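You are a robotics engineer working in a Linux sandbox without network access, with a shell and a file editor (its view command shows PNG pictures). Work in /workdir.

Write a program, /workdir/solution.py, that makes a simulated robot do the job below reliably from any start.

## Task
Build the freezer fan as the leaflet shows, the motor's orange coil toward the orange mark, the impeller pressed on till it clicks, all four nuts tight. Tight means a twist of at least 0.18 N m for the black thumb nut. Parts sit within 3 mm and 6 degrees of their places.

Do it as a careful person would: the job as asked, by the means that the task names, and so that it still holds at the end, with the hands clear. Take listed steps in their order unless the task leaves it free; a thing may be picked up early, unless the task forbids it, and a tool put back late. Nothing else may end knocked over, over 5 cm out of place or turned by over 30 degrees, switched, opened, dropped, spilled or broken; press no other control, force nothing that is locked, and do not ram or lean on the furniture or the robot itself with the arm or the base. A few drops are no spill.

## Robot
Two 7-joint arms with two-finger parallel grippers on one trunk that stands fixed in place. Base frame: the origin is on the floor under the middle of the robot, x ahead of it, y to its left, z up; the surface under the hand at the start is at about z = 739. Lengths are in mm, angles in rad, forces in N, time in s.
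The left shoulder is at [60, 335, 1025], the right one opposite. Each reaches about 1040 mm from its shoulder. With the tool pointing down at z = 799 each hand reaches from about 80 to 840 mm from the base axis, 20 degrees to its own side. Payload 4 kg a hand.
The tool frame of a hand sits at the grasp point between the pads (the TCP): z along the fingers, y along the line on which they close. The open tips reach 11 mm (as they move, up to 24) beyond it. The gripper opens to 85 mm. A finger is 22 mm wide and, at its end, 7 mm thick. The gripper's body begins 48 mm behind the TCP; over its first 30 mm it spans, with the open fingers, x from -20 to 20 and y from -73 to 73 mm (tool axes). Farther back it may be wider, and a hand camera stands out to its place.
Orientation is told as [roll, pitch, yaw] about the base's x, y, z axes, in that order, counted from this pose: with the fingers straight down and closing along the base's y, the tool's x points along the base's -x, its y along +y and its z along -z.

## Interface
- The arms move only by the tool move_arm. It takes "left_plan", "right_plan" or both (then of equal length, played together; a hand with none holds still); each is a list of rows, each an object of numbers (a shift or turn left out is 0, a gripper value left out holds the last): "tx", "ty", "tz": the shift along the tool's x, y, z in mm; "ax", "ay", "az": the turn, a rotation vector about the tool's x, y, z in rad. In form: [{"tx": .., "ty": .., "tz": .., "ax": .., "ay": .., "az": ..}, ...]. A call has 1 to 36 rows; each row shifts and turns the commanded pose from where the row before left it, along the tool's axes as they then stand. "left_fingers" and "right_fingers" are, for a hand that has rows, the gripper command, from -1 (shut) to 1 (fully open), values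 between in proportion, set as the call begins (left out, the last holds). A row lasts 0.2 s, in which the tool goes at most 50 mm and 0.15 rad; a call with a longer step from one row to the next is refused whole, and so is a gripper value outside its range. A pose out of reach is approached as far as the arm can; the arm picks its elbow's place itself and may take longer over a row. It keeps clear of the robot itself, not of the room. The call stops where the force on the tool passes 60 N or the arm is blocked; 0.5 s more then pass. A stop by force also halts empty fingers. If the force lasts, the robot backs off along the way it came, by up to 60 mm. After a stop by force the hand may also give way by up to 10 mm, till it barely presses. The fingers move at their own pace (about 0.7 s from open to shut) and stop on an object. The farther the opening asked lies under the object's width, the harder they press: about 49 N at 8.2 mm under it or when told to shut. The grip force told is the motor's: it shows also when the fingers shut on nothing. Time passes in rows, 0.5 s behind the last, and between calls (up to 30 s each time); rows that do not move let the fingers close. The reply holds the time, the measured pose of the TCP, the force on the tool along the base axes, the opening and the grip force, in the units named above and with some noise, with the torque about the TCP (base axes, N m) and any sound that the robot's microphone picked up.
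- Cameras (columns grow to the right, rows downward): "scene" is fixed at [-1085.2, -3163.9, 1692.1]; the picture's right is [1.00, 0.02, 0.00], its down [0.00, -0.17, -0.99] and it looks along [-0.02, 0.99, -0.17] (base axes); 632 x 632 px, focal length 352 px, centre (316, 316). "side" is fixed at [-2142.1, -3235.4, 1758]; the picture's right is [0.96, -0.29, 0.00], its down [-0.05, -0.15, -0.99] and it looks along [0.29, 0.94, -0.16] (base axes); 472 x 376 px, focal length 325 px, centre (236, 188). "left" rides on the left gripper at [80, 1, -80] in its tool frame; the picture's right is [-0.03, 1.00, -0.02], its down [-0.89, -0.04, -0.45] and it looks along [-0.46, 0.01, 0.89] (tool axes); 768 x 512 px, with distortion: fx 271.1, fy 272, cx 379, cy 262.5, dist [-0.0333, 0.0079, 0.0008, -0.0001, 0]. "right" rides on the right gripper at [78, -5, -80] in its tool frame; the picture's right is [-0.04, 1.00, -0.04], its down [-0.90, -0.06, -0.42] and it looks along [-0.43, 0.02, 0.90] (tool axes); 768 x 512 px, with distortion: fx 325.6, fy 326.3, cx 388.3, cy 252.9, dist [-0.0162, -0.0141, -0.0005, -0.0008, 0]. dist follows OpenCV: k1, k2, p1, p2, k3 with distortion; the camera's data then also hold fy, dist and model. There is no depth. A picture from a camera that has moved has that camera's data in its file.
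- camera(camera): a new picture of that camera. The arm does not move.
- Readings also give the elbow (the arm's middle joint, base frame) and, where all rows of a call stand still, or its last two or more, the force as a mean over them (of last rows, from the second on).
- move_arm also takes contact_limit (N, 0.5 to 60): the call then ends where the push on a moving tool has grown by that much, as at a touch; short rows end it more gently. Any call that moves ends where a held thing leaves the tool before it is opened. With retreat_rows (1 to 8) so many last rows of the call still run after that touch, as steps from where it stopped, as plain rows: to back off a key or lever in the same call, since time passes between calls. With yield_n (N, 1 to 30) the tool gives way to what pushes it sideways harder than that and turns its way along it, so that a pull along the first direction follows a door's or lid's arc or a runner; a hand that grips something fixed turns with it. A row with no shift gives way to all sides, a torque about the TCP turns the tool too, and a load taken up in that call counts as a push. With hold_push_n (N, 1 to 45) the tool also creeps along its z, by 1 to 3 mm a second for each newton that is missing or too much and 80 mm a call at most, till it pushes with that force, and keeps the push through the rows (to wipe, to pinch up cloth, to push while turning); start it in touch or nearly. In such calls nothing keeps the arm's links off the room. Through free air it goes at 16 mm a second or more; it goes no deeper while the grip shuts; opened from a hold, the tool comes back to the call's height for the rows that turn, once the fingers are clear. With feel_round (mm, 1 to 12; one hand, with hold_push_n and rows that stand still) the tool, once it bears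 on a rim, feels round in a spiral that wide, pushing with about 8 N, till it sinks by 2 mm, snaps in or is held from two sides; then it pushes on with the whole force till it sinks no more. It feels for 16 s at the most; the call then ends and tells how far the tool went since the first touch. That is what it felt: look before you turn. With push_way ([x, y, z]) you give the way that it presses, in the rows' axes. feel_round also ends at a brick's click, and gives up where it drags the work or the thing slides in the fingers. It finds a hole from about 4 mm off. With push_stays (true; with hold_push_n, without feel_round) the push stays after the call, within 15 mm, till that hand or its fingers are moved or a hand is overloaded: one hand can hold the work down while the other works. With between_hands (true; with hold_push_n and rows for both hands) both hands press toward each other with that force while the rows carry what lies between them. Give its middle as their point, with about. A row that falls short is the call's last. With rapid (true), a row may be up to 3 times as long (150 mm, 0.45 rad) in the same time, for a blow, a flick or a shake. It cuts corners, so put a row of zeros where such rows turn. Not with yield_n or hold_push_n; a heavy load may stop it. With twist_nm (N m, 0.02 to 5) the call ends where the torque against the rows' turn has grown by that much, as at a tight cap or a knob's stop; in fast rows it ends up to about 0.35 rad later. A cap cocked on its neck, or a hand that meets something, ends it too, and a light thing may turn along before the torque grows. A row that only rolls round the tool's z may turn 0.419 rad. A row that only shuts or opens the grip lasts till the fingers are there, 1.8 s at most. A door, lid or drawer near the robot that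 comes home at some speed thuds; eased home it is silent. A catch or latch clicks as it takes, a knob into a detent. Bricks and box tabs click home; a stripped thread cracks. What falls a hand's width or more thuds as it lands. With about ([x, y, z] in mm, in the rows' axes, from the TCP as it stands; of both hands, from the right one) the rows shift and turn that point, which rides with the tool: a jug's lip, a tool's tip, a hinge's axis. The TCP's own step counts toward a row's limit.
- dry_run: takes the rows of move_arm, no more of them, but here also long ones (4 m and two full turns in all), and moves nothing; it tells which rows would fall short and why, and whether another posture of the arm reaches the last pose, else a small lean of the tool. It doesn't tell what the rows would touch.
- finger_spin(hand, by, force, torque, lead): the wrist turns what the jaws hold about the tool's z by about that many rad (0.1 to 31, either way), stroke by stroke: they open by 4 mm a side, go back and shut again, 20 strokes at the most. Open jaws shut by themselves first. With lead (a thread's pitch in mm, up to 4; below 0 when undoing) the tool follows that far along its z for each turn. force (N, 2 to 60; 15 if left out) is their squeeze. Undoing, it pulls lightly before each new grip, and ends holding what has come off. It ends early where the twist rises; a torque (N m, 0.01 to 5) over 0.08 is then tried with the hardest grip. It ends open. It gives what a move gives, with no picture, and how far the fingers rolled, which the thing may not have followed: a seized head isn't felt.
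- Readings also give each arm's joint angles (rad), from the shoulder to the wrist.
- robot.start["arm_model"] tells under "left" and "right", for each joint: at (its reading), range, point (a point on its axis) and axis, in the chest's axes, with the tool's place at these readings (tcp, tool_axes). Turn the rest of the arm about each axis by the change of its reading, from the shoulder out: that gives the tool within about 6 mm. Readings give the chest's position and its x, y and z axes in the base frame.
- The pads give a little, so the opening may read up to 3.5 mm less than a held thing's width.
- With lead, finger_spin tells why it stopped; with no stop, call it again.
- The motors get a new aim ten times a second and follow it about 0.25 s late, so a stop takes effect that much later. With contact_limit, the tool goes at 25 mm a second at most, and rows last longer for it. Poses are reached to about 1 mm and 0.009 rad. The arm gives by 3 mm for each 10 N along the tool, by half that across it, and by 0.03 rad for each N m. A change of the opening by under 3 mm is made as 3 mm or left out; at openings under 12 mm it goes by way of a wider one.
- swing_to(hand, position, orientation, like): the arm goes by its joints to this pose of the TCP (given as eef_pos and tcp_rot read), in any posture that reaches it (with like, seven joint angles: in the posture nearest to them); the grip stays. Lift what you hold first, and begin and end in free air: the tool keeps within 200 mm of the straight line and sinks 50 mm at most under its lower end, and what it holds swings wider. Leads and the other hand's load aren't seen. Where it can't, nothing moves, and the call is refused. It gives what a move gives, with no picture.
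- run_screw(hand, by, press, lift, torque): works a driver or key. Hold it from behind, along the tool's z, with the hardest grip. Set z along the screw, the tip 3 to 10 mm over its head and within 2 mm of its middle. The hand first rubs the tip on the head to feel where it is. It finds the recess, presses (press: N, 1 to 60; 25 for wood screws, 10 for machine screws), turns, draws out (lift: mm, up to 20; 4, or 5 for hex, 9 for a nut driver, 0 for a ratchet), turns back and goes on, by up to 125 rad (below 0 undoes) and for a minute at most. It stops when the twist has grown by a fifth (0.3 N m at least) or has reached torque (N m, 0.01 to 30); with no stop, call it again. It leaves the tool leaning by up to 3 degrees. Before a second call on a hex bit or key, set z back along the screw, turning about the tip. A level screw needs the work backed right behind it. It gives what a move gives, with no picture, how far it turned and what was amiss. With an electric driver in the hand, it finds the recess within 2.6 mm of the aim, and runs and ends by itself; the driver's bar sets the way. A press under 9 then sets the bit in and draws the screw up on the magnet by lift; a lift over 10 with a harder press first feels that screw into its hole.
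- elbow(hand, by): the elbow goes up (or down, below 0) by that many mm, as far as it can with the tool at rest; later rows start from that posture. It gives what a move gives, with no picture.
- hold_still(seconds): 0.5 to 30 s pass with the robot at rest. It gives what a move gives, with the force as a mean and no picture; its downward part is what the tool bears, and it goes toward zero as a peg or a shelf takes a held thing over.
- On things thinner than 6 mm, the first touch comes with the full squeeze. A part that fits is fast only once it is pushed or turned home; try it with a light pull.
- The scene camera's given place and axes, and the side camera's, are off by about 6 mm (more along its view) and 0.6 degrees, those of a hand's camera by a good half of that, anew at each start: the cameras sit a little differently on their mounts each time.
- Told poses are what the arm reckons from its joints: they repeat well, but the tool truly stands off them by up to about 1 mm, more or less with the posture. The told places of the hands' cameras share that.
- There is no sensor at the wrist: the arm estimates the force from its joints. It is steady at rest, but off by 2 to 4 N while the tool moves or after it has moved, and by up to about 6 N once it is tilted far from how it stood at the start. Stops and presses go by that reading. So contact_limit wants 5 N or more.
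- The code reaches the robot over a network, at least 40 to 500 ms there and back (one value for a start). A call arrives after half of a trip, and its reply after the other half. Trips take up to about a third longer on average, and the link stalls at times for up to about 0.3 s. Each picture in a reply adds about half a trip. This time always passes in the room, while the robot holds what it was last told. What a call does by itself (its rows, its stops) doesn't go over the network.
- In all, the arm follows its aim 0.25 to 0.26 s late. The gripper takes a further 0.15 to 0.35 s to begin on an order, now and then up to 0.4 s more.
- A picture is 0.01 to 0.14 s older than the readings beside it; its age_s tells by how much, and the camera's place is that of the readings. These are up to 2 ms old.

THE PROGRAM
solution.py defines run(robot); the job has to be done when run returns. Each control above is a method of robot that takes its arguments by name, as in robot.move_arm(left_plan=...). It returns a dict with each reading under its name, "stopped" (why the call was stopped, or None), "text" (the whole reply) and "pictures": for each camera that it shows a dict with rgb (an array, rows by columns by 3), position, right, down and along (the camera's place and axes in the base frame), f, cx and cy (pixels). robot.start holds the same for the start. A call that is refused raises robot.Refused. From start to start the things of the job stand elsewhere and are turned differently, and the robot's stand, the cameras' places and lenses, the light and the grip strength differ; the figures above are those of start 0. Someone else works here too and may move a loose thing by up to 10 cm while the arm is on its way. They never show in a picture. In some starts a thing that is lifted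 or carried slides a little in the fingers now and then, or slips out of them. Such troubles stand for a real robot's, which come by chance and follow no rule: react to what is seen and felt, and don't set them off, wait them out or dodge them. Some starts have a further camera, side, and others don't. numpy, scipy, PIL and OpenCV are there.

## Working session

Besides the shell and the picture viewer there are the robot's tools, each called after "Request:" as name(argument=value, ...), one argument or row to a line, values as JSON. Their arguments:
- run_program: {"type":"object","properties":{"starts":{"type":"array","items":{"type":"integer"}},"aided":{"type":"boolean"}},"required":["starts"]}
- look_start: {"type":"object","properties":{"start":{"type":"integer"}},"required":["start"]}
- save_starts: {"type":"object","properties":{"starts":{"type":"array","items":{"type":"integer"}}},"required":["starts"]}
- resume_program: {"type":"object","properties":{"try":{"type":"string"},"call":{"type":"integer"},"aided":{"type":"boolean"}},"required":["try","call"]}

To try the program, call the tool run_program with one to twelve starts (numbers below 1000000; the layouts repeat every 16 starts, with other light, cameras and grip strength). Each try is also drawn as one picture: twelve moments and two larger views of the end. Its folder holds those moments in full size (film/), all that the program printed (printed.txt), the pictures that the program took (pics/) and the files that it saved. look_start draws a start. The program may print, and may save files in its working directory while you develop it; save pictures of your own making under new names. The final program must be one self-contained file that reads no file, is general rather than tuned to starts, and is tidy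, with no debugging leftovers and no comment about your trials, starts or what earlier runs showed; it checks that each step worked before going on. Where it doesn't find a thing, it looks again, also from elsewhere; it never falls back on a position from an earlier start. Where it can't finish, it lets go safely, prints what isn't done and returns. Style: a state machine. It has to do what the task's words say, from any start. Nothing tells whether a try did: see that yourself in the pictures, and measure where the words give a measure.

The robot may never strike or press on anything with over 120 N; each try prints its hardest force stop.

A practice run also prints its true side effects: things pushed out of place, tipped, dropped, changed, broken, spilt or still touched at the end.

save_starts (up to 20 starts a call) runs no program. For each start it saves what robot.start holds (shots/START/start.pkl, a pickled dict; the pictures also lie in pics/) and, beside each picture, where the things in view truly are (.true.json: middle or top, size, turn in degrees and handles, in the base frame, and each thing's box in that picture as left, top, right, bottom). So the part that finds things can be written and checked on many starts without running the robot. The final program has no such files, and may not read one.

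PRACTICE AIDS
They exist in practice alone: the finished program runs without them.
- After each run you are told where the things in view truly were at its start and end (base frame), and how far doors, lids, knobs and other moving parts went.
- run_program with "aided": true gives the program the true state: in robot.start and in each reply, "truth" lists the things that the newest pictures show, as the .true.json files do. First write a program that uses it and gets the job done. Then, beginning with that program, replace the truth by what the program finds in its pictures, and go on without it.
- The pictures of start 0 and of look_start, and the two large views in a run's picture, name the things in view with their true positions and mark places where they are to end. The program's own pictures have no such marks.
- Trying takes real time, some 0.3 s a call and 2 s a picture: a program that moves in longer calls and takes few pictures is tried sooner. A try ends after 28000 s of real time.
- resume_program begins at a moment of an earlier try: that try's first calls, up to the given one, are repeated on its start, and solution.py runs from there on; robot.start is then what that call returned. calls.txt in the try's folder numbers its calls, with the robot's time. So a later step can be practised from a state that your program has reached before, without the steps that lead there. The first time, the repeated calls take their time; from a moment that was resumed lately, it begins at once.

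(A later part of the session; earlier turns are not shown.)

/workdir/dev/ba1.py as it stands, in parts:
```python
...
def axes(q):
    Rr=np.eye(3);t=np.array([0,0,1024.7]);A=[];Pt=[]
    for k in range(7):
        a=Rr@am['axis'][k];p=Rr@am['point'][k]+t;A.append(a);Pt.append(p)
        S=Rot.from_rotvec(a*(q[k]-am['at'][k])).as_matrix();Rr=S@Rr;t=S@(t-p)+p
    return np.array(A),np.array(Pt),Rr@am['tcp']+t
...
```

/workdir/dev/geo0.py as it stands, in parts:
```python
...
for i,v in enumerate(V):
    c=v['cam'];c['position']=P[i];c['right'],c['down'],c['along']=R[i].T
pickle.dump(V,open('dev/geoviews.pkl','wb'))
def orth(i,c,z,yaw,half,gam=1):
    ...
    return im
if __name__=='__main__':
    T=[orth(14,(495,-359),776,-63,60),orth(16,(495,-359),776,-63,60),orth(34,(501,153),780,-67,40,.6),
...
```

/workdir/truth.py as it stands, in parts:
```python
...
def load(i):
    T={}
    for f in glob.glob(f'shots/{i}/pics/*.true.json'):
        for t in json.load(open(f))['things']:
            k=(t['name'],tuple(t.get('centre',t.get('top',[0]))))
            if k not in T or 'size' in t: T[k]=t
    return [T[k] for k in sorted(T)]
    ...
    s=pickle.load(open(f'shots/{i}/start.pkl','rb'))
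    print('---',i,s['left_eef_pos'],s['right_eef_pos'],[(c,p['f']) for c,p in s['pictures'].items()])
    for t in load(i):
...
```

View /tmp/m.jpg

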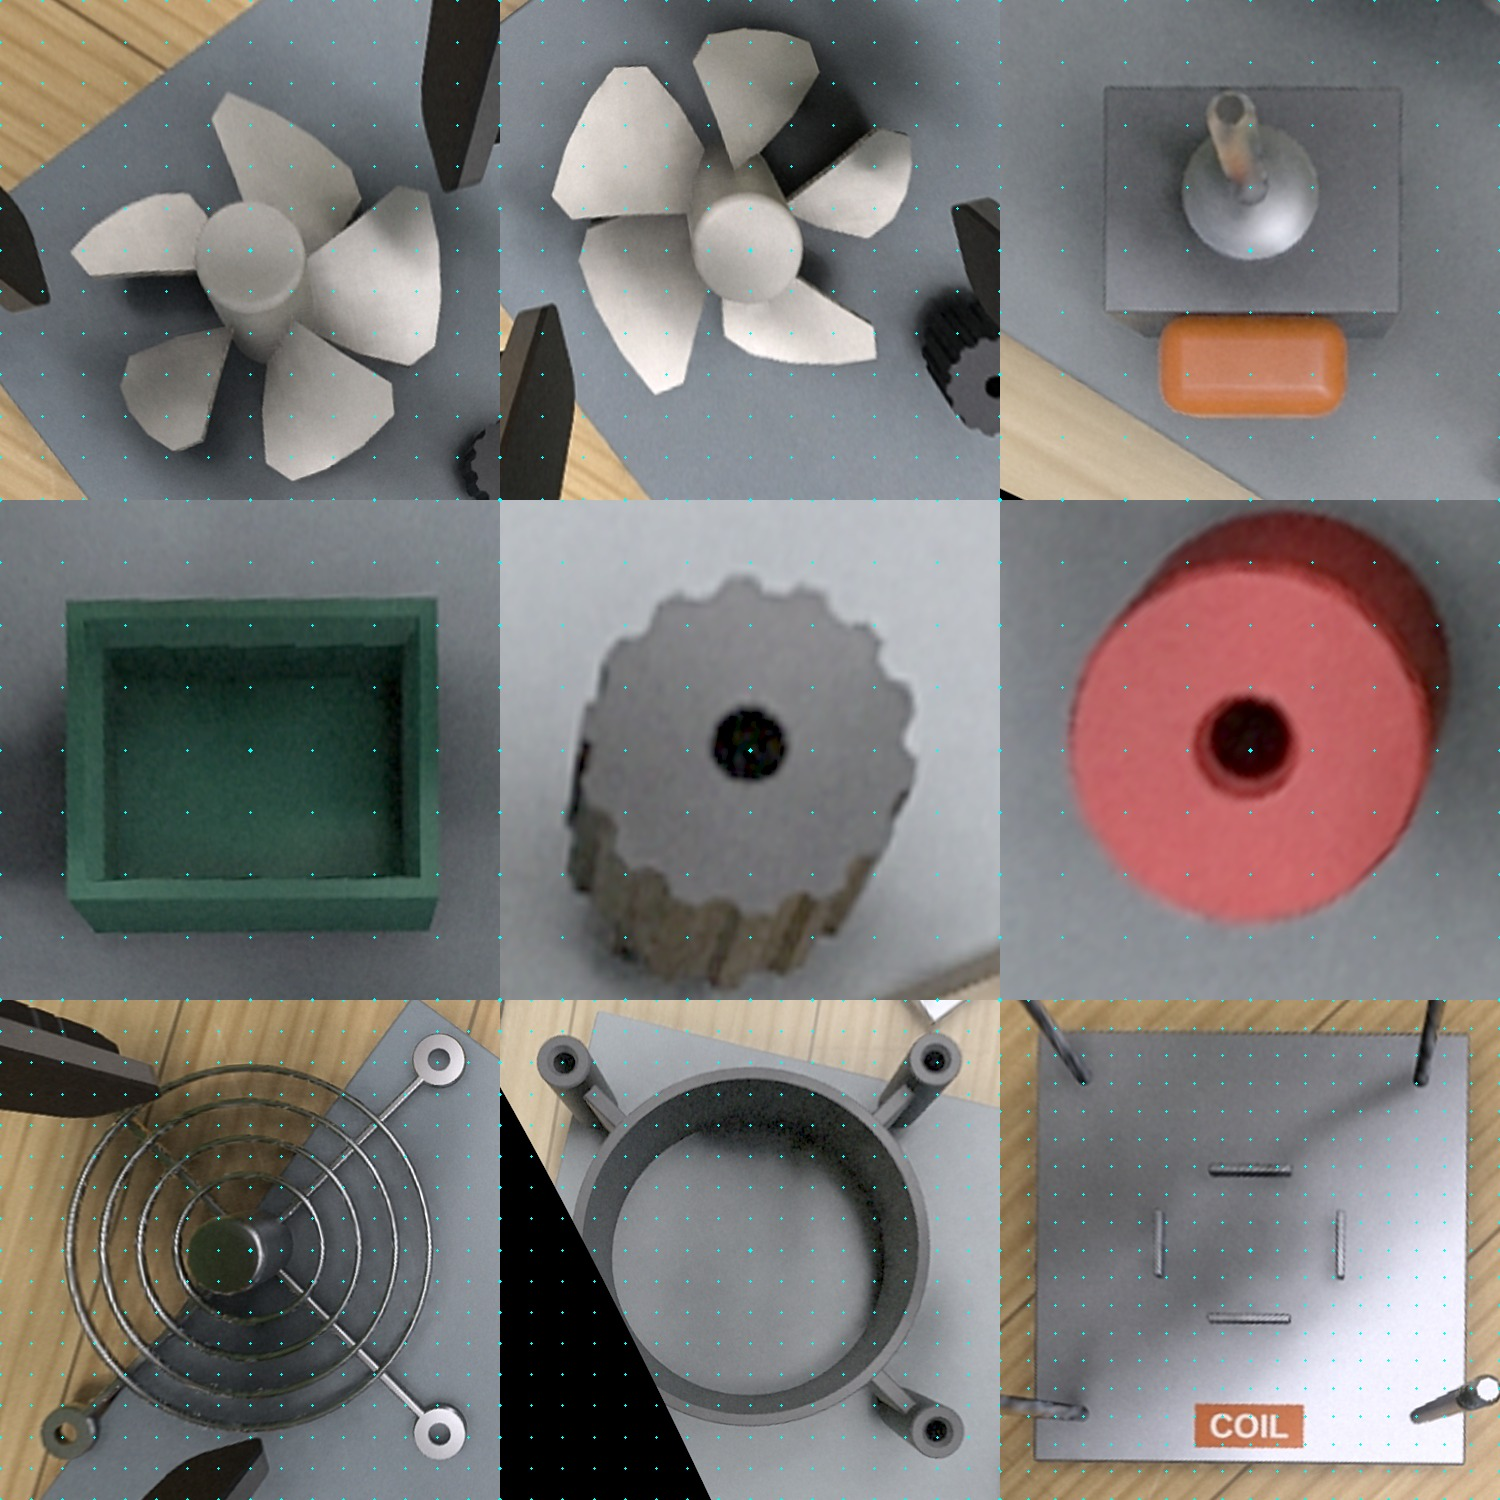

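View /tmp/n.jpg

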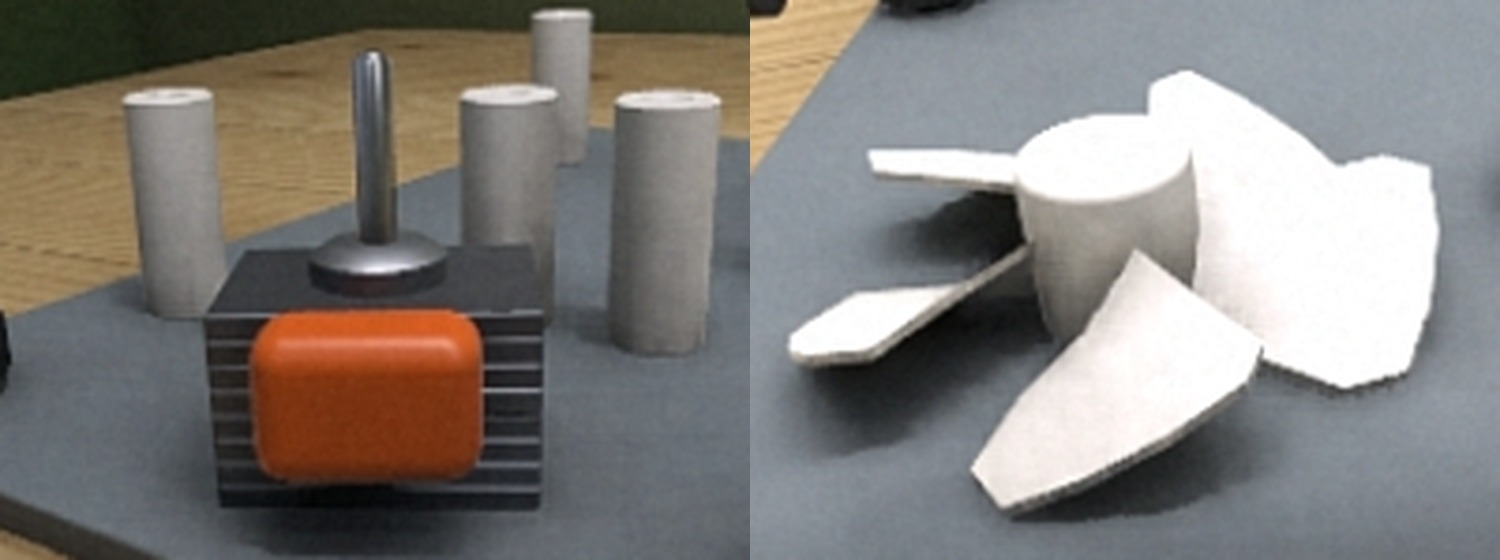

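```bash
mkdir -p /workdir/src; cd /workdir; cat > src/a_geometry.py <<'E'
"""Builds the freezer fan in the leaflet's order.

The hand cameras are calibrated on the bench's grain, the parts are found by fitting their edges in
several pictures, and a state machine (class Job) then fetches, fits and checks one part after another.
Lengths are in mm, angles in rad; a pose is a 4 x 4 matrix in the base frame.
"""
import itertools
from dataclasses import dataclass, field
from functools import cached_property

import cv2
import numpy as np
from scipy import ndimage, sparse
from scipy.optimize import least_squares
from scipy.sparse.csgraph import dijkstra
from scipy.spatial.transform import Rotation

# ---------------------------------------------------------------------------------------- geometry

PI, TAU = np.pi, 2 * np.pi
X, Y, Z = np.eye(3)
DOWN = np.diag([-1.0, 1.0, -1.0])


def norm(v):
    return np.linalg.norm(v, axis=-1)


def unit(v):
    return v / np.maximum(norm(v), 1e-9)[..., None]


def wrap(angle):
    return (angle + PI) % TAU - PI


def turn(rotvec):
    return Rotation.from_rotvec(rotvec).as_matrix()


def rotvec_of(matrix):
    return Rotation.from_matrix(matrix[..., :3, :3]).as_rotvec()


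def pose_of(position=(0, 0, 0), rotation=None):
    pose = np.eye(4)
    pose[:3, 3] = position
    if rotation is not None:
        pose[:3, :3] = rotation
    return pose


def inverse(pose):
    return pose_of(-pose[:3, 3] @ pose[:3, :3], pose[:3, :3].T)


def apply(pose, points):
    return points @ pose[:3, :3].T + pose[:3, 3]


def raised(pose, by):
    return pose_of(Z * by) @ pose


def spun(angle):
    return pose_of(rotation=turn(Z * angle))


def swing(source, target):
    """The shortest turn that takes one unit vector to another, as a rotation vector."""
    axis = np.cross(source, target)
    return unit(axis) * np.arctan2(norm(axis), source @ target)


def tilt_of(pose):
    return np.arccos(np.clip(pose[2, 2], -1, 1))


def yaw_of(pose):
    return np.arctan2(pose[1, 0], pose[0, 0])


def polar(radius, angle, z=0.0):
    return np.stack(np.broadcast_arrays(radius * np.cos(angle), radius * np.sin(angle), z), -1)


def blur(image, sigma):
    return cv2.GaussianBlur(np.asarray(image, np.float32), (0, 0), sigma)


def disc(radius):
    size = 2 * int(round(radius)) + 1
    return cv2.getStructuringElement(cv2.MORPH_ELLIPSE, (size, size))


def sample(image, pixels):
    """Bilinear values at an array of pixels with two leading axes; zero outside the image."""
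    return cv2.remap(image, np.ascontiguousarray(pixels, np.float32), None, cv2.INTER_LINEAR)


E
cat > src/b_shapes.py <<'E'
# ------------------------------------------------------------------------------------------ shapes


@dataclass
class Solid:
    """A box, or a cylinder about its own z; `hole` is the half size of an opening right through along z."""
    pose: np.ndarray
    half: np.ndarray
    round: bool = False
    hole: np.ndarray = None

    def _across(self, points, half):
        if self.round:
            return norm(points[..., :2]) - half[0]
        beyond = np.abs(points[..., :2]) - half[:2]
        return norm(np.maximum(beyond, 0)) + np.minimum(beyond.max(-1), 0)

    def distance(self, points):
        local = apply(inverse(self.pose), points)
        across = self._across(local, self.half)
        if self.hole is not None:
            across = np.maximum(across, -self._across(local, self.hole))
        along = np.abs(local[..., 2]) - self.half[2]
        return np.hypot(np.maximum(across, 0), np.maximum(along, 0)) + np.minimum(np.maximum(across, along), 0)

    def _span(self, eye, rays, half):
        low, high = (-half - eye) / rays, (half - eye) / rays
        enter, leave = np.minimum(low, high).max(1), np.maximum(low, high).min(1)
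        if self.round:
            flat = (rays[:, :2] ** 2).sum(1)
            middle = -(rays[:, :2] @ eye[:2]) / flat
            reach = np.sqrt(np.maximum(middle ** 2 - (eye[:2] @ eye[:2] - half[0] ** 2) / flat, 0))
            enter, leave = np.maximum(enter, middle - reach), np.minimum(leave, middle + reach)
        return np.maximum(np.minimum(leave, 1) - np.maximum(enter, 0), 0)

    def crossed(self, eye, points):
        """How much material lies on the way from the eye to each point."""
        rays = (points - eye) @ self.pose[:3, :3] + 1e-7
        eye = apply(inverse(self.pose), eye)
        share = self._span(eye, rays, self.half)
        if self.hole is not None:
            share = share - self._span(eye, rays, self.hole)
        return share * norm(rays)

    def cloud(self, step):
        """Points on the surface, about `step` apart."""
        def spread(half):
            return np.linspace(-half, half, int(np.ceil(2 * half / step)) + 1)
        if self.round:
            inner = 0.0 if self.hole is None else self.hole[0]
            radii = (inner + self.half[0]) / 2 + spread((self.half[0] - inner) / 2)
            points = np.vstack([polar(r, np.linspace(0, TAU, int(TAU * r / step) + 3)[1:], z)
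                                for r in radii for z in spread(self.half[2])])
        else:
            points = np.array(list(itertools.product(*map(spread, self.half))))
        points = apply(self.pose, points)
        return points[np.abs(self.distance(points)) < 0.01]


def block(half_x, half_y, low, high, at=(0, 0), yaw=0.0, hole=None):
    half = np.array([half_x, half_y, (high - low) / 2])
    pose = pose_of((at[0], at[1], (low + high) / 2), turn(Z * yaw))
    return Solid(pose, half, False, np.array([*hole, half[2]]) if hole else None)


def tube(radius, low, high, at=(0, 0), bore=0.0):
    solid = block(radius, radius, low, high, at, hole=(bore, bore) if bore else None)
    solid.round = True
    return solid


def line(corners, closed=False, step=2.5, radius=0.0):
    """Edge samples (point, direction, radius) along a polyline; with a radius, both outlines of a rod."""
    corners = np.array(corners, float)
    rows = []
    for a, b in list(zip(corners, np.roll(corners, -1, 0)))[:None if closed else -1]:
        count = max(1, round(float(norm(b - a)) / step))
        for share, side in itertools.product((np.arange(count) + 0.5) / count, sorted({radius, -radius})):
            rows.append([*(a + share * (b - a)), *unit(b - a), side])
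    return np.array(rows)


def circle(size, z, at=(0, 0), count=32, radius=0.0):
    angles = np.arange(count) * TAU / count
    rows = np.hstack([polar(size, angles, z) + (at[0], at[1], 0), polar(1.0, angles + PI / 2)])
    return np.vstack([np.c_[rows, np.full(count, side)] for side in sorted({radius, -radius})])


def rod(radius, low, high, at=(0, 0), step=2.5):
    return line([(at[0], at[1], low), (at[0], at[1], high)], step=step, radius=radius)


def corners_of(half_x, half_y, at=(0, 0)):
    return np.array([(1, 1), (-1, 1), (-1, -1), (1, -1)]) * (half_x, half_y) + at


def frame(half_x, half_y, z, at=(0, 0), step=2.5):
    return line([(*corner, z) for corner in corners_of(half_x, half_y, at)], True, step)


E
cat > src/c_view.py <<'E'
# ---------------------------------------------------------------------------------------- pictures


class View:
    """One picture of a hand camera, with the poses of the camera and of the hand that took it."""

    def __init__(self, picture, pose, tool, opening):
        self.rgb = np.ascontiguousarray(picture["rgb"], np.uint8)
        self.focal = np.array([picture["f"], picture.get("fy", picture["f"])], float)
        self.centre = np.array([picture["cx"], picture["cy"]], float)
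        self.dist = np.array(picture.get("dist", np.zeros(5)), float)
        self.pose, self.tool, self.opening = pose, tool, opening

    @property
    def eye(self):
        return self.pose[:3, 3]

    def project(self, points):
        local = (points - self.eye) @ self.pose[:3, :3]
        depth = np.maximum(local[..., 2], 1.0)
        x, y = local[..., 0] / depth, local[..., 1] / depth
        k1, k2, p1, p2, k3 = self.dist
        r2 = x * x + y * y
        gain = 1 + r2 * (k1 + r2 * (k2 + r2 * k3))
        flat = np.stack([x * gain + 2 * p1 * x * y + p2 * (r2 + 2 * x * x),
                         y * gain + 2 * p2 * x * y + p1 * (r2 + 2 * y * y)], -1)
        faithful = (depth > 10) & (r2 < 3.0) & (1 + r2 * (3 * k1 + 5 * k2 * r2) > 0.7)
        return np.where(faithful[..., None], flat * self.focal + self.centre, -99.0)

    def rays(self, pixels):
        """Directions through the pixels, in the camera's own axes."""
        matrix = np.array([[self.focal[0], 0, self.centre[0]], [0, self.focal[1], self.centre[1]], [0, 0, 1]])
        flat = cv2.undistortPointsIter(np.asarray(pixels, float).reshape(-1, 1, 2), matrix, self.dist,
                                       None, None, (cv2.TERM_CRITERIA_COUNT, 20, 0))[:, 0]
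        return np.c_[flat, np.ones(len(flat))]

    def framed(self, pixels):
        return ((pixels > 4) & (pixels < np.array(self.rgb.shape[1::-1]) - 5)).all(-1)

    def shows(self, points):
        """Which points lie in the picture and not behind the hand's own fingers."""
        back = inverse(self.tool)
        eye, local = apply(back, self.eye), apply(back, points)
        hidden = sum(solid.crossed(eye, local) for solid in finger_solids(self.opening, 1.2))
        return self.framed(self.project(points)) & (hidden < 0.01)

    @cached_property
    def slopes(self):
        smooth = blur(self.rgb, 0.8)
        return [cv2.Sobel(smooth, -1, *order, scale=1 / 8) for order in ((1, 0), (0, 1))]

    @cached_property
    def faint(self):
        """The slope under which an edge is hardly told from the grain."""
        across, down = self.slopes
        return 1.0 + 2.0 * float(np.sqrt(np.percentile((across ** 2 + down ** 2).sum(2)[::4, ::4], 40)))

    @cached_property
    def grain(self):
        """For each pixel the doubled angle of its edge, as cosine and sine times the edge's clearness."""
        across, down = self.slopes
        xx, yy, xy = (across ** 2).sum(2), (down ** 2).sum(2), (across * down).sum(2)
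        total = xx + yy + 0.3 * blur(xx + yy, 2.0) + (1.5 * self.faint) ** 2
        return np.dstack([(xx - yy) / total, 2 * xy / total]).astype(np.float32)

    def edges_across(self, pixels, normals, span):
        """The edges met along each normal: their offsets in pixels and their clearness (0 where there is none)."""
        offsets = np.arange(-span, span + 0.1, 0.5)
        spots = pixels[:, None] + normals[:, None] * offsets[:, None]
        across, down = (sample(slope, spots) for slope in self.slopes)
        nx, ny = normals[:, :1, None], normals[:, 1:, None]
        slope, askew = norm(across * nx + down * ny), norm(down * nx - across * ny)
        before, here, after = slope[:, :-4], slope[:, 2:-2], slope[:, 4:]
        peak = (here > slope[:, 1:-3]) & (here >= slope[:, 3:-1]) & (here > before) & (here > after)
        shift = 0.5 * (after - before) / np.maximum(2 * here - before - after, 1e-6)
        clear = here ** 2 / (here ** 2 + 9 * askew[:, 2:-2] ** 2 + self.faint ** 2)
        rank = np.sqrt(here / (slope.max(1, keepdims=True) + 1e-6))
        return offsets[2:-2] + np.where(peak, shift, 0), np.where(peak, clear * clear * rank, 0)


def tip_reach(opening):
    """How far the finger tips stand out beyond the TCP; the fingers swing on links 55 mm long."""
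    return 24.6 - 55 + np.sqrt(55 ** 2 - (opening / 2 - 6.3) ** 2)


def finger_solids(opening, margin=0.0):
    """Pads, their backs and the links above them, in the tool's frame."""
    tip, solids = tip_reach(opening), []
    for side in (1, -1):
        for half_x, inner, outer, low, high in ((11, 0, 7, -38, 0), (7.5, 7, 10, -38, -3), (7.5, 7, 14, -38, -12),
                                                (14, 0, 24, -56, -36), (19.5, 0, 20, -62, -38)):
            at = (0, side * (opening + inner + outer) / 2)
            solids.append(block(half_x + margin, (outer - inner) / 2 + margin, tip + low, tip + high + margin, at))
    return solids + [block(20, min(opening / 2 + 42, 73), -60, tip - 56), block(20, 73, -90, -48),
                     tube(39, -150, -75)]


E
cat > dev/dims.py <<'E'
import pickle,sys
exec(''.join(open(f'src/{n}.py').read() for n in('a_geometry','b_shapes','c_view')))
from PIL import Image
np.set_printoptions(precision=2,suppress=True,linewidth=160)
VV=pickle.load(open('dev/geoviews.pkl','rb'))
def mk(v):
    c=v['cam'];r=v['read']
    return View(c,pose_of(c['position'],np.array([c['right'],c['down'],c['along']]).T),pose_of(r['right_eef_pos'],Rotation.from_euler('xyz',r['right_tcp_rot']).as_matrix()@DOWN),85)
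V=[mk(v) for v in VV]
def tri(pa,pb):
    T=pose_of((495,-359,748),turn(Z*np.radians(-63)));A=np.zeros((3,3));b=np.zeros(3)
    for i,p in((14,pa),(16,pb)):
        e=apply(inverse(T),V[i].eye);d=unit(np.array([(p[0]-249.5)*.2405,(249.5-p[1])*.2405,28])-e);M=np.eye(3)-np.outer(d,d);A+=M;b+=M@e
    return np.linalg.solve(A,b)
def pts(E,T,v):
    P=apply(T,E[:,:3]);D=E[:,3:6]@T[:3,:3].T
    return P+E[:,6:]*unit(np.cross(D,P-v.eye)),D
TILES=[]
def fit(name,fn,d,pos,yaw,views,half=90):
    keys=list(d);x=np.array([*pos,np.radians(yaw)*50]+[d[k] for k in keys],float);x0=x.copy()
    sig=np.array([3,3,.05,2]+[1.5]*len(keys))
    def build(x):
        S,E=fn(**dict(zip(keys,x[4:])));return S,np.vstack(E),pose_of(x[:3],turn(Z*x[3]/50))
    for s in(2.5,2,1.5,1,1,.7,.7):
        S,E,T=build(x);B=[build(x+1e-4*e) for e in np.eye(len(x))];H=np.diag(1/sig**2);g=(x0-x)/sig**2;dr=[]
        for i in views:
            v=V[i];P,D=pts(E,T,v);bk=inverse(T)
            ok=v.shows(P)&(sum(so.crossed(apply(bk,v.eye),apply(bk,P+.25*np.sign(E[:,6:])*unit(np.cross(D,P-v.eye)))) for so in S)<1.2)
            uv=v.project(P[ok]);t=unit(v.project(P[ok]+.1*D[ok])-uv);n=t[:,::-1]*(1,-1)
            o,w=v.edges_across(uv,n,8);w=w*np.exp(-.5*(o/s)**2);W=w.sum(1);r=(w*o).sum(1)/(W+1e-9);W=W/(W+.1)
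            J=np.array([((v.project(pts(e,tt,v)[0][ok])-uv)*n).sum(1)/1e-4 if len(e)==len(E) else 0*r for _,e,tt in B]).T
            H+=J.T@(J*W[:,None])*.3;g+=J.T@(W*r)*.3;dr.append((v,uv,W))
        x+=np.linalg.solve(H,g)
    print(name,x[:3],round(np.degrees(x[3]/50),1),{k:round(float(a),2) for k,a in zip(keys,x[4:])},'inl %.2f'%np.mean(np.concatenate([d[2] for d in dr])))
    for v,uv,W in dr[:1]:
        c=(uv.min(0)+uv.max(0))/2;k=440/np.ptp(uv,axis=0).max();M=np.array([[k,0,250-k*c[0]],[0,k,250-k*c[1]]])
        im=cv2.warpAffine((255*(v.rgb/255)**.7).astype(np.uint8),M,(500,500),flags=cv2.INTER_CUBIC)
        for p,w in zip((uv-c)*k+250,W): cv2.circle(im,tuple(np.round(p).astype(int)),1,(0,255,0) if w>.5 else (255,0,255),-1)
        TILES.append(im)
def plate(h,t,p,r,top,rx,ry,rw,lx,ly,rt,mx,my,mc):
    st=corners_of(p,p);ribs=[(rw,ly,(rx,0)),(rw,ly,(-rx,0)),(lx,rw,(0,ry)),(lx,rw,(0,-ry))]
    return [block(h,h,0,t)]+[tube(r,t,top,a) for a in st],[frame(h,h,t),frame(h,h,0.4),frame(mx,my,t,(0,mc))]+[rod(r,t,top-1,a) for a in st]+[circle(r-.2,top-.7,a,12) for a in st]+[frame(a,b,rt,c) for a,b,c in ribs]
fit('plate',plate,dict(h=77.3,t=5,p=60.2,r=3,top=110.4,rx=32.3,ry=26.6,rw=1.5,lx=14.8,ly=12,rt=8.5,mx=19.4,my=7.8,mc=-63.5),(625,-153,739.4),-139,[10,11,12,13,43,0,3,6,8])
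def cush(a,b,h,c,d,f): return [block(a,b,0,f),block(a,b,f,h,hole=(c,d))],[frame(a,b,h),frame(a,b,0),frame(c,d,h),frame(c,d,f)]+[rod(0,0,h,q) for q in corners_of(a,b)]
fit('cush',cush,dict(a=29.8,b=24,h=13.5,c=25.5,d=20,f=4),(501,60,747.8),-100,[26,27,28,29,30,31,32,33,42])
def motor(a,b,h,cx,cy,c0,c1,br,bh,r,top):
    e=b+cy
    return [block(a,b,0,h),block(cx-1,cy/2-1,c0+1,c1-1,(0,-b-cy/2+1)),tube(br,h,bh),tube(r,bh,top)],[frame(a,b,h),frame(a,b,0),circle(br,bh),rod(r,bh+4,top-1),circle(r-.3,top-1,count=12)]+[rod(0,0,h,q) for q in corners_of(a,b)]+[line([(-cx+4,-e+4,z),(cx-4,-e+4,z)],radius=4.) for z in(c0+4,c1-4)]+[line([(x,-e+4,c0+4),(x,-e+4,c1-4)],radius=4.) for x in(cx-4,4-cx)]
fit('motor',motor,dict(a=24,b=18.5,h=31,cx=15.4,cy=16,c0=8,c1=31,br=10.6,bh=34,r=2.9,top=65),(501+8*np.cos(np.radians(23)),153+8*np.sin(np.radians(23)),747.8),-67,[34,30,31,32,33,35,36,37,42,26,27,28,29])
def cyl(r,h,b): return [tube(r,0,h,bore=b)],[circle(r,h),circle(r,0),circle(b,h,count=16),rod(r,0,h)]
fit('ring',cyl,dict(r=14.4,h=9.6,b=4.2),(690,-402,747.8),0,[18,19,20,21,45])
fit('nut',cyl,dict(r=12.8,h=14.5,b=3),(652,-361,747.8),0,[18,19,20,21])
fit('spacer',cyl,dict(r=9.5,h=48.2,b=4.5),(580,131,747.8),0,[34,35,36,37,42,30,31,32,33])
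def shroud(ro,ri,h,p,br,bh,bb,w,wh):
    st=corners_of(p,p);an=PI/4+np.arange(4)*PI/2
    return [tube(ro,0,h,bore=ri)]+[tube(br,0,bh,a,bb) for a in st]+[block(11,w,0,wh,polar(67,a),a) for a in an],[circle(r,z,count=100) for r in(ro,ri) for z in(0,h)]+[e for a in st for e in(circle(br,bh,a,20),circle(br,0,a,20),circle(bb,bh,a,12),rod(br,0,bh,a))]+[line(apply(spun(a),np.array([(59,y,z),(76,y,z)]))) for a in an for y in(w,-w) for z in(0,wh)]
fit('shroud',shroud,dict(ro=58,ri=54,h=33,p=60.2,br=8.7,bh=35.7,bb=4.6,w=2.8,wh=25),(701,56,747.8),-176,[38,39,40,41,42,34,35])
def guard(p,er,eb,eh,kr,kh,w,wz,r1,r2,r3,r4,sz):
    st=corners_of(p,p);an=PI/4+np.arange(4)*PI/2
    return [tube(kr,0,kh)]+[tube(er,0,eh,a,eb) for a in st],[circle(r,wz,count=n,radius=w) for r,n in((r1,40),(r2,50),(r3,60),(r4,80))]+[e for a in st for e in(circle(er,eh,a,20),circle(er,0,a,20),circle(eb,eh,a,12))]+[line(polar(np.array([14,75]),a,sz),radius=w) for a in an]+[circle(kr-.5,kh-.5),rod(kr,2,kh-1)]
fit('guard',guard,dict(p=60.2,er=8.7,eb=3.8,eh=2.4,kr=12.5,kh=15.4,w=1.2,wz=3.4,r1=23.5,r2=35,r3=46.5,r4=58,sz=1.3),(676,-545,747.8),-169,[22,23,24,25,45])
if __name__=='__main__':
    for a,b in(((308,263),(288,203)),((398,186),(378,130)),((428,194),(411,139)),((435,345),(385,220)),((411,366),(367,238))): q=tri(a,b);print(q,norm(q[:2]),np.degrees(np.arctan2(q[1],q[0])))
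def imp(r,h,**k):
    B=np.array(list(k.values())).reshape(-1,3)
    return [tube(r,0,h)],[circle(r-.4,h-.4),rod(r,20,h-1)]+[line(apply(spun(a*TAU/5),B)) for a in range(5)]
B=[(12,4,19.5),(26,11,22),(39,19,23),(46.5,17.5,21.5),(49.3,8,17),(49.3,-6,10),(47,-16,5),(40,-18,3),(26,-11,4),(12,-4,7)]
fit('imp',imp,dict(r=13,h=28,**{f'{c}{i}':v for i,p in enumerate(B) for c,v in zip('xyz',p)}),(495,-359,747.8),-63,[14,15,16,17,44,0,1,2,3,4,5])
Image.fromarray(np.vstack([np.hstack(TILES[k:k+3]) for k in (0,3,6)])).save('/tmp/m.jpg',quality=92)
E
time python3 dev/dims.py
```

```text
plate [ 624.62 -153.79  739.41] -139.5 {'h': 76.26, 't': 6.67, 'p': 60.0, 'r': 2.71, 'top': 111.01, 'rx': 32.03, 'ry': 26.3, 'rw': 0.03, 'lx': 15.14, 'ly': 12.19, 'rt': 8.67, 'mx': 19.42, 'my': 7.81, 'mc': -63.94} inl 0.76
cush [501.2   59.06 747.88] -99.6 {'a': 29.79, 'b': 23.93, 'h': 13.5, 'c': 26.85, 'd': 21.07, 'f': 1.54} inl 0.68
motor [508.91 156.04 747.81] -67.2 {'a': 24.06, 'b': 18.23, 'h': 30.79, 'cx': 15.17, 'cy': 16.57, 'c0': 11.5, 'c1': 32.11, 'br': 10.62, 'bh': 34.95, 'r': 2.88, 'top': 67.09} inl 0.68
ring [ 689.52 -402.26  747.79] 0.0 {'r': 14.43, 'h': 8.82, 'b': 3.46} inl 0.77
nut [ 651.5  -361.77  747.8 ] -0.0 {'r': 13.58, 'h': 14.43, 'b': 3.13} inl 0.51
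spacer [579.78 130.62 747.8 ] -0.0 {'r': 9.58, 'h': 48.16, 'b': 4.71} inl 0.68
shroud [700.89  55.01 747.85] -175.6 {'ro': 57.87, 'ri': 54.12, 'h': 35.68, 'p': 60.01, 'br': 8.58, 'bh': 35.6, 'bb': 4.85, 'w': 2.52, 'wh': 27.58} inl 0.72
guard [ 675.67 -545.77  747.77] -168.9 {'p': 60.11, 'er': 8.23, 'eb': 3.58, 'eh': 2.75, 'kr': 11.05, 'kh': 16.1, 'w': 0.17, 'wz': 3.96, 'r1': 23.07, 'r2': 34.88, 'r3': 46.48, 'r4': 57.27, 'sz': 0.62} inl 0.66
[12.77  4.4  17.41] 13.510826320175063 19.00568766239996
[36.52 24.17 18.1 ] 43.796032565011004 33.493031315792116
[44.69 21.93 18.46] 49.77679641067171 26.135944924994735
[ 48.25 -10.18   2.57] 49.30908797202383 -11.917458888706724
[ 41.96 -15.93   2.22] 44.879187323087464 -20.788879617402902
imp [ 494.3  -358.99  747.78] -57.6 {'r': 13.65, 'h': 27.55, 'x0': 12.11, 'y0': 3.87, 'z0': 18.14, 'x1': 26.28, 'y1': 12.88, 'z1': 18.23, 'x2': 39.91, 'y2': 17.34, 'z2': 24.94, 'x3': 46.76, 'y3': 18.97, 'z3': 18.38, 'x4': 49.8, 'y4': 8.58, 'z4': 13.36, 'x5': 50.29, 'y5': -4.08, 'z5': 7.53, 'x6': 48.35, 'y6': -13.97, 'z6': 2.96, 'x7': 40.28, 'y7': -19.02, 'z7': 2.92, 'x8': 25.05, 'y8': -13.65, 'z8': 3.01, 'x9': 11.06, 'y9': -5.33, 'z9': 3.47} inl 0.70
real	0m7.032s
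user	0m6.482s
sys	0m0.606s
```

View /tmp/m.jpg

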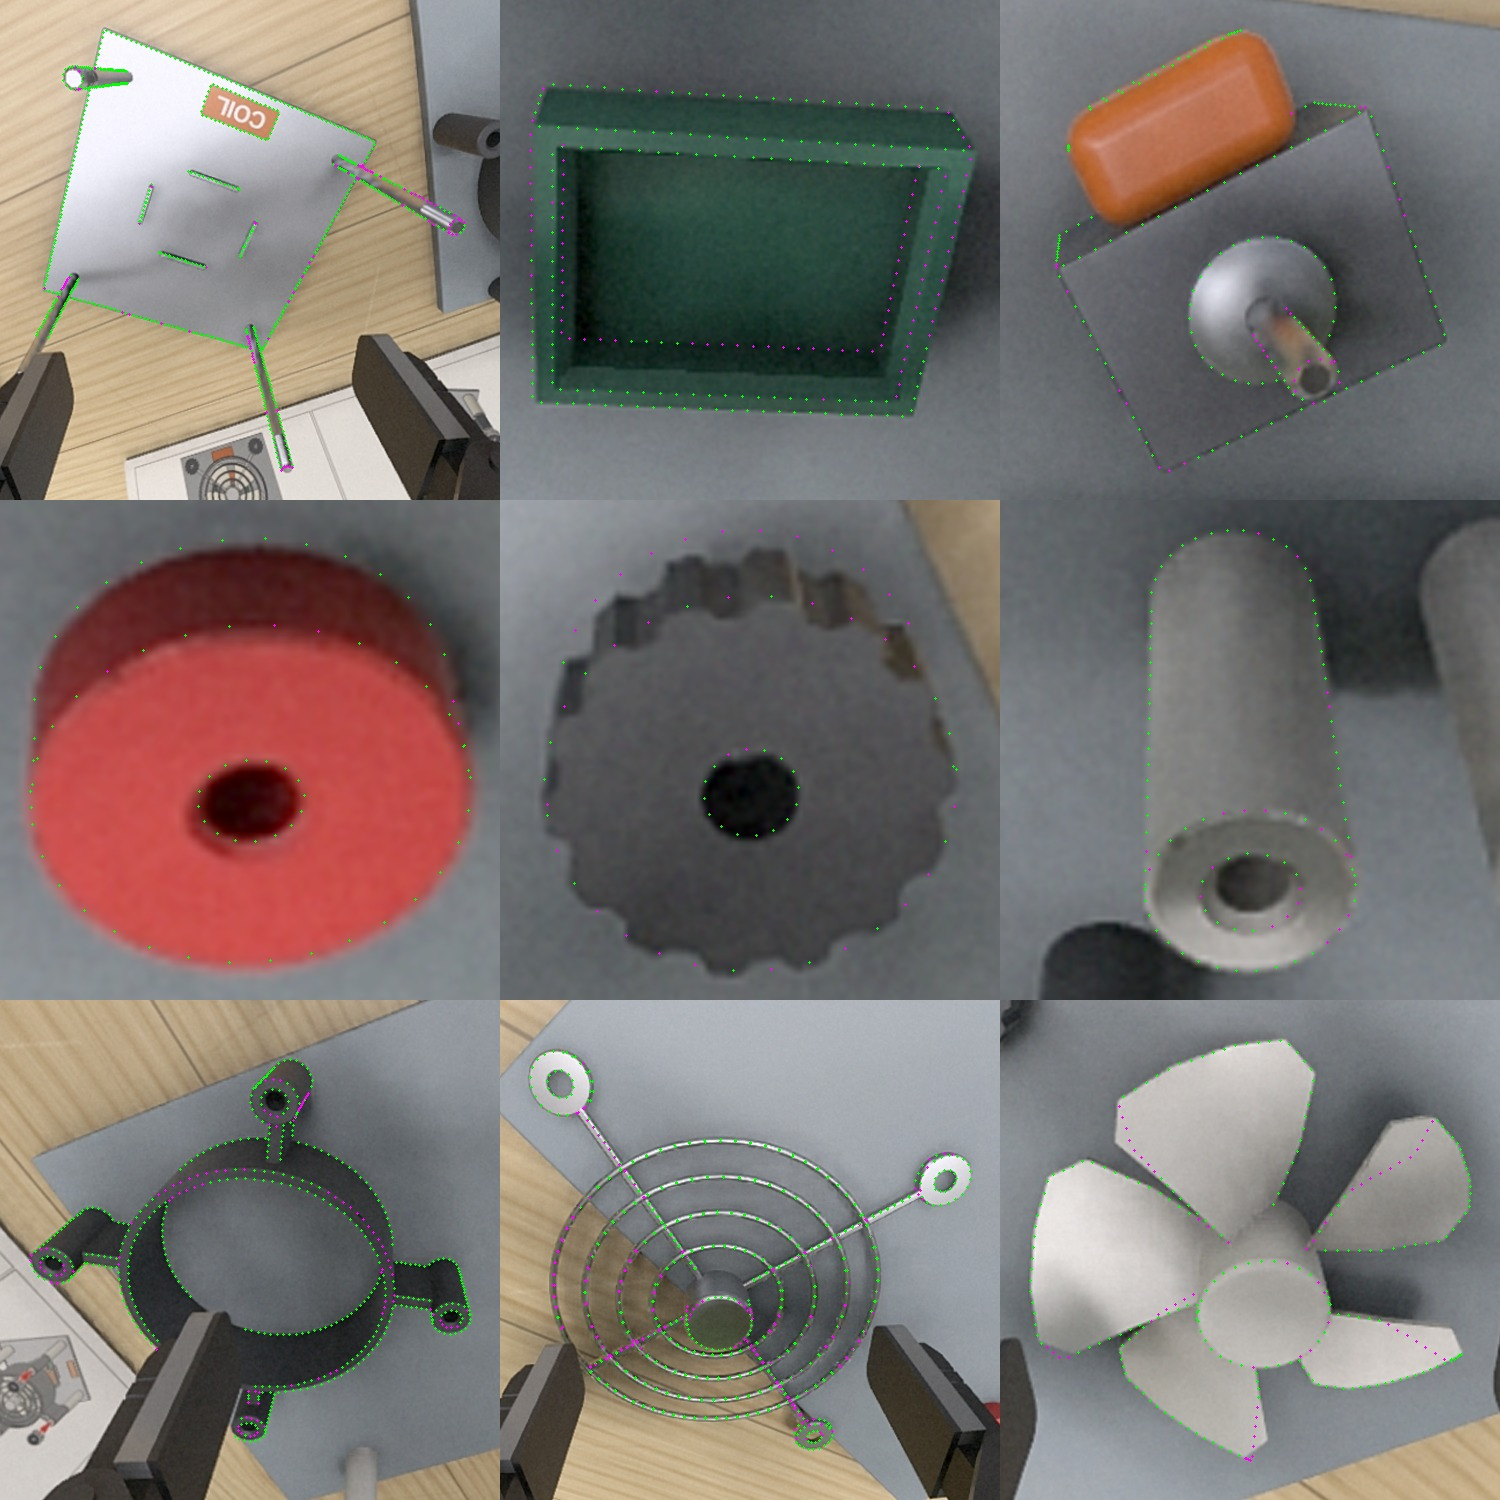

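```bash
cd /workdir; python3 - <<'E'
s=open('dev/dims.py').read()
s=s[:s.index("def plate(")]
s+='''
def imp(r,h,**k):
    B=np.array(list(k.values())).reshape(-1,3)
    return [tube(r,0,h)],[circle(r-.4,h-.4),rod(r,20,h-1)]+[line(apply(spun(a*TAU/5),B)) for a in range(5)]
B=[(13,3.9,17.8),(26.3,12.9,18.2),(38.6,20.6,18.1),(46.5,17.7,18.4),(49.8,8.6,13.4),(50.3,-4,7.5),(47.3,-14.5,2.7),(40.3,-19.6,2.6),(25,-13.6,3),(12,-5.8,3.4)]
fit('imp',imp,dict(r=13.5,h=27.6,**{f'{c}{i}':v for i,p in enumerate(B) for c,v in zip('xyz',p)}),(494.3,-359,748),-57.6,[14,15,16,17,44,0,1,2,3,4,5])
def cyl(r,h,b,l): return [tube(r,l,h,bore=b)],[circle(r,h,count=64),circle(r,l,count=64),circle(b,h,count=16),rod(r,l,h)]
fit('nut',cyl,dict(r=12.6,h=14.5,b=3,l=2.5),(651.5,-361.7,748),0,[18,19,20,21])
fit('nut',cyl,dict(r=12.6,h=14.5,b=3,l=2.5),(485,-444,748),0,[44,14,15,16,17])
def cr(i,b): return np.array(Image.fromarray((255*(V[i].rgb/255)**.55).astype(np.uint8)).rotate(180).crop(b).resize((500,500),Image.LANCZOS))
TILES+=[cr(44,(630,265,740,375)),cr(43,(320,70,400,150)),cr(43,(330,270,410,350))]
Image.fromarray(np.vstack([np.hstack(TILES[k:k+3]) for k in (0,3)])).save('/tmp/m.jpg',quality=92)
'''
exec(s)
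E
```

```text
imp [ 494.29 -358.99  748.  ] -56.9 {'r': 13.65, 'h': 27.32, 'x0': 12.83, 'y0': 4.19, 'z0': 17.96, 'x1': 26.51, 'y1': 12.58, 'z1': 17.83, 'x2': 39.25, 'y2': 21.18, 'z2': 18.14, 'x3': 46.99, 'y3': 18.46, 'z3': 18.15, 'x4': 49.84, 'y4': 8.15, 'z4': 13.17, 'x5': 50.31, 'y5': -3.85, 'z5': 7.67, 'x6': 48.26, 'y6': -14.44, 'z6': 2.73, 'x7': 40.1, 'y7': -19.49, 'z7': 2.68, 'x8': 25.15, 'y8': -14.03, 'z8': 2.84, 'x9': 11.78, 'y9': -6.17, 'z9': 2.78} inl 0.82
nut [ 651.49 -361.79  748.  ] -0.0 {'r': 13.49, 'h': 14.21, 'b': 3.13, 'l': 3.49} inl 0.50
nut [ 484.52 -443.6   748.  ] -0.0 {'r': 13.52, 'h': 14.34, 'b': 3.12, 'l': -0.05} inl 0.57
```

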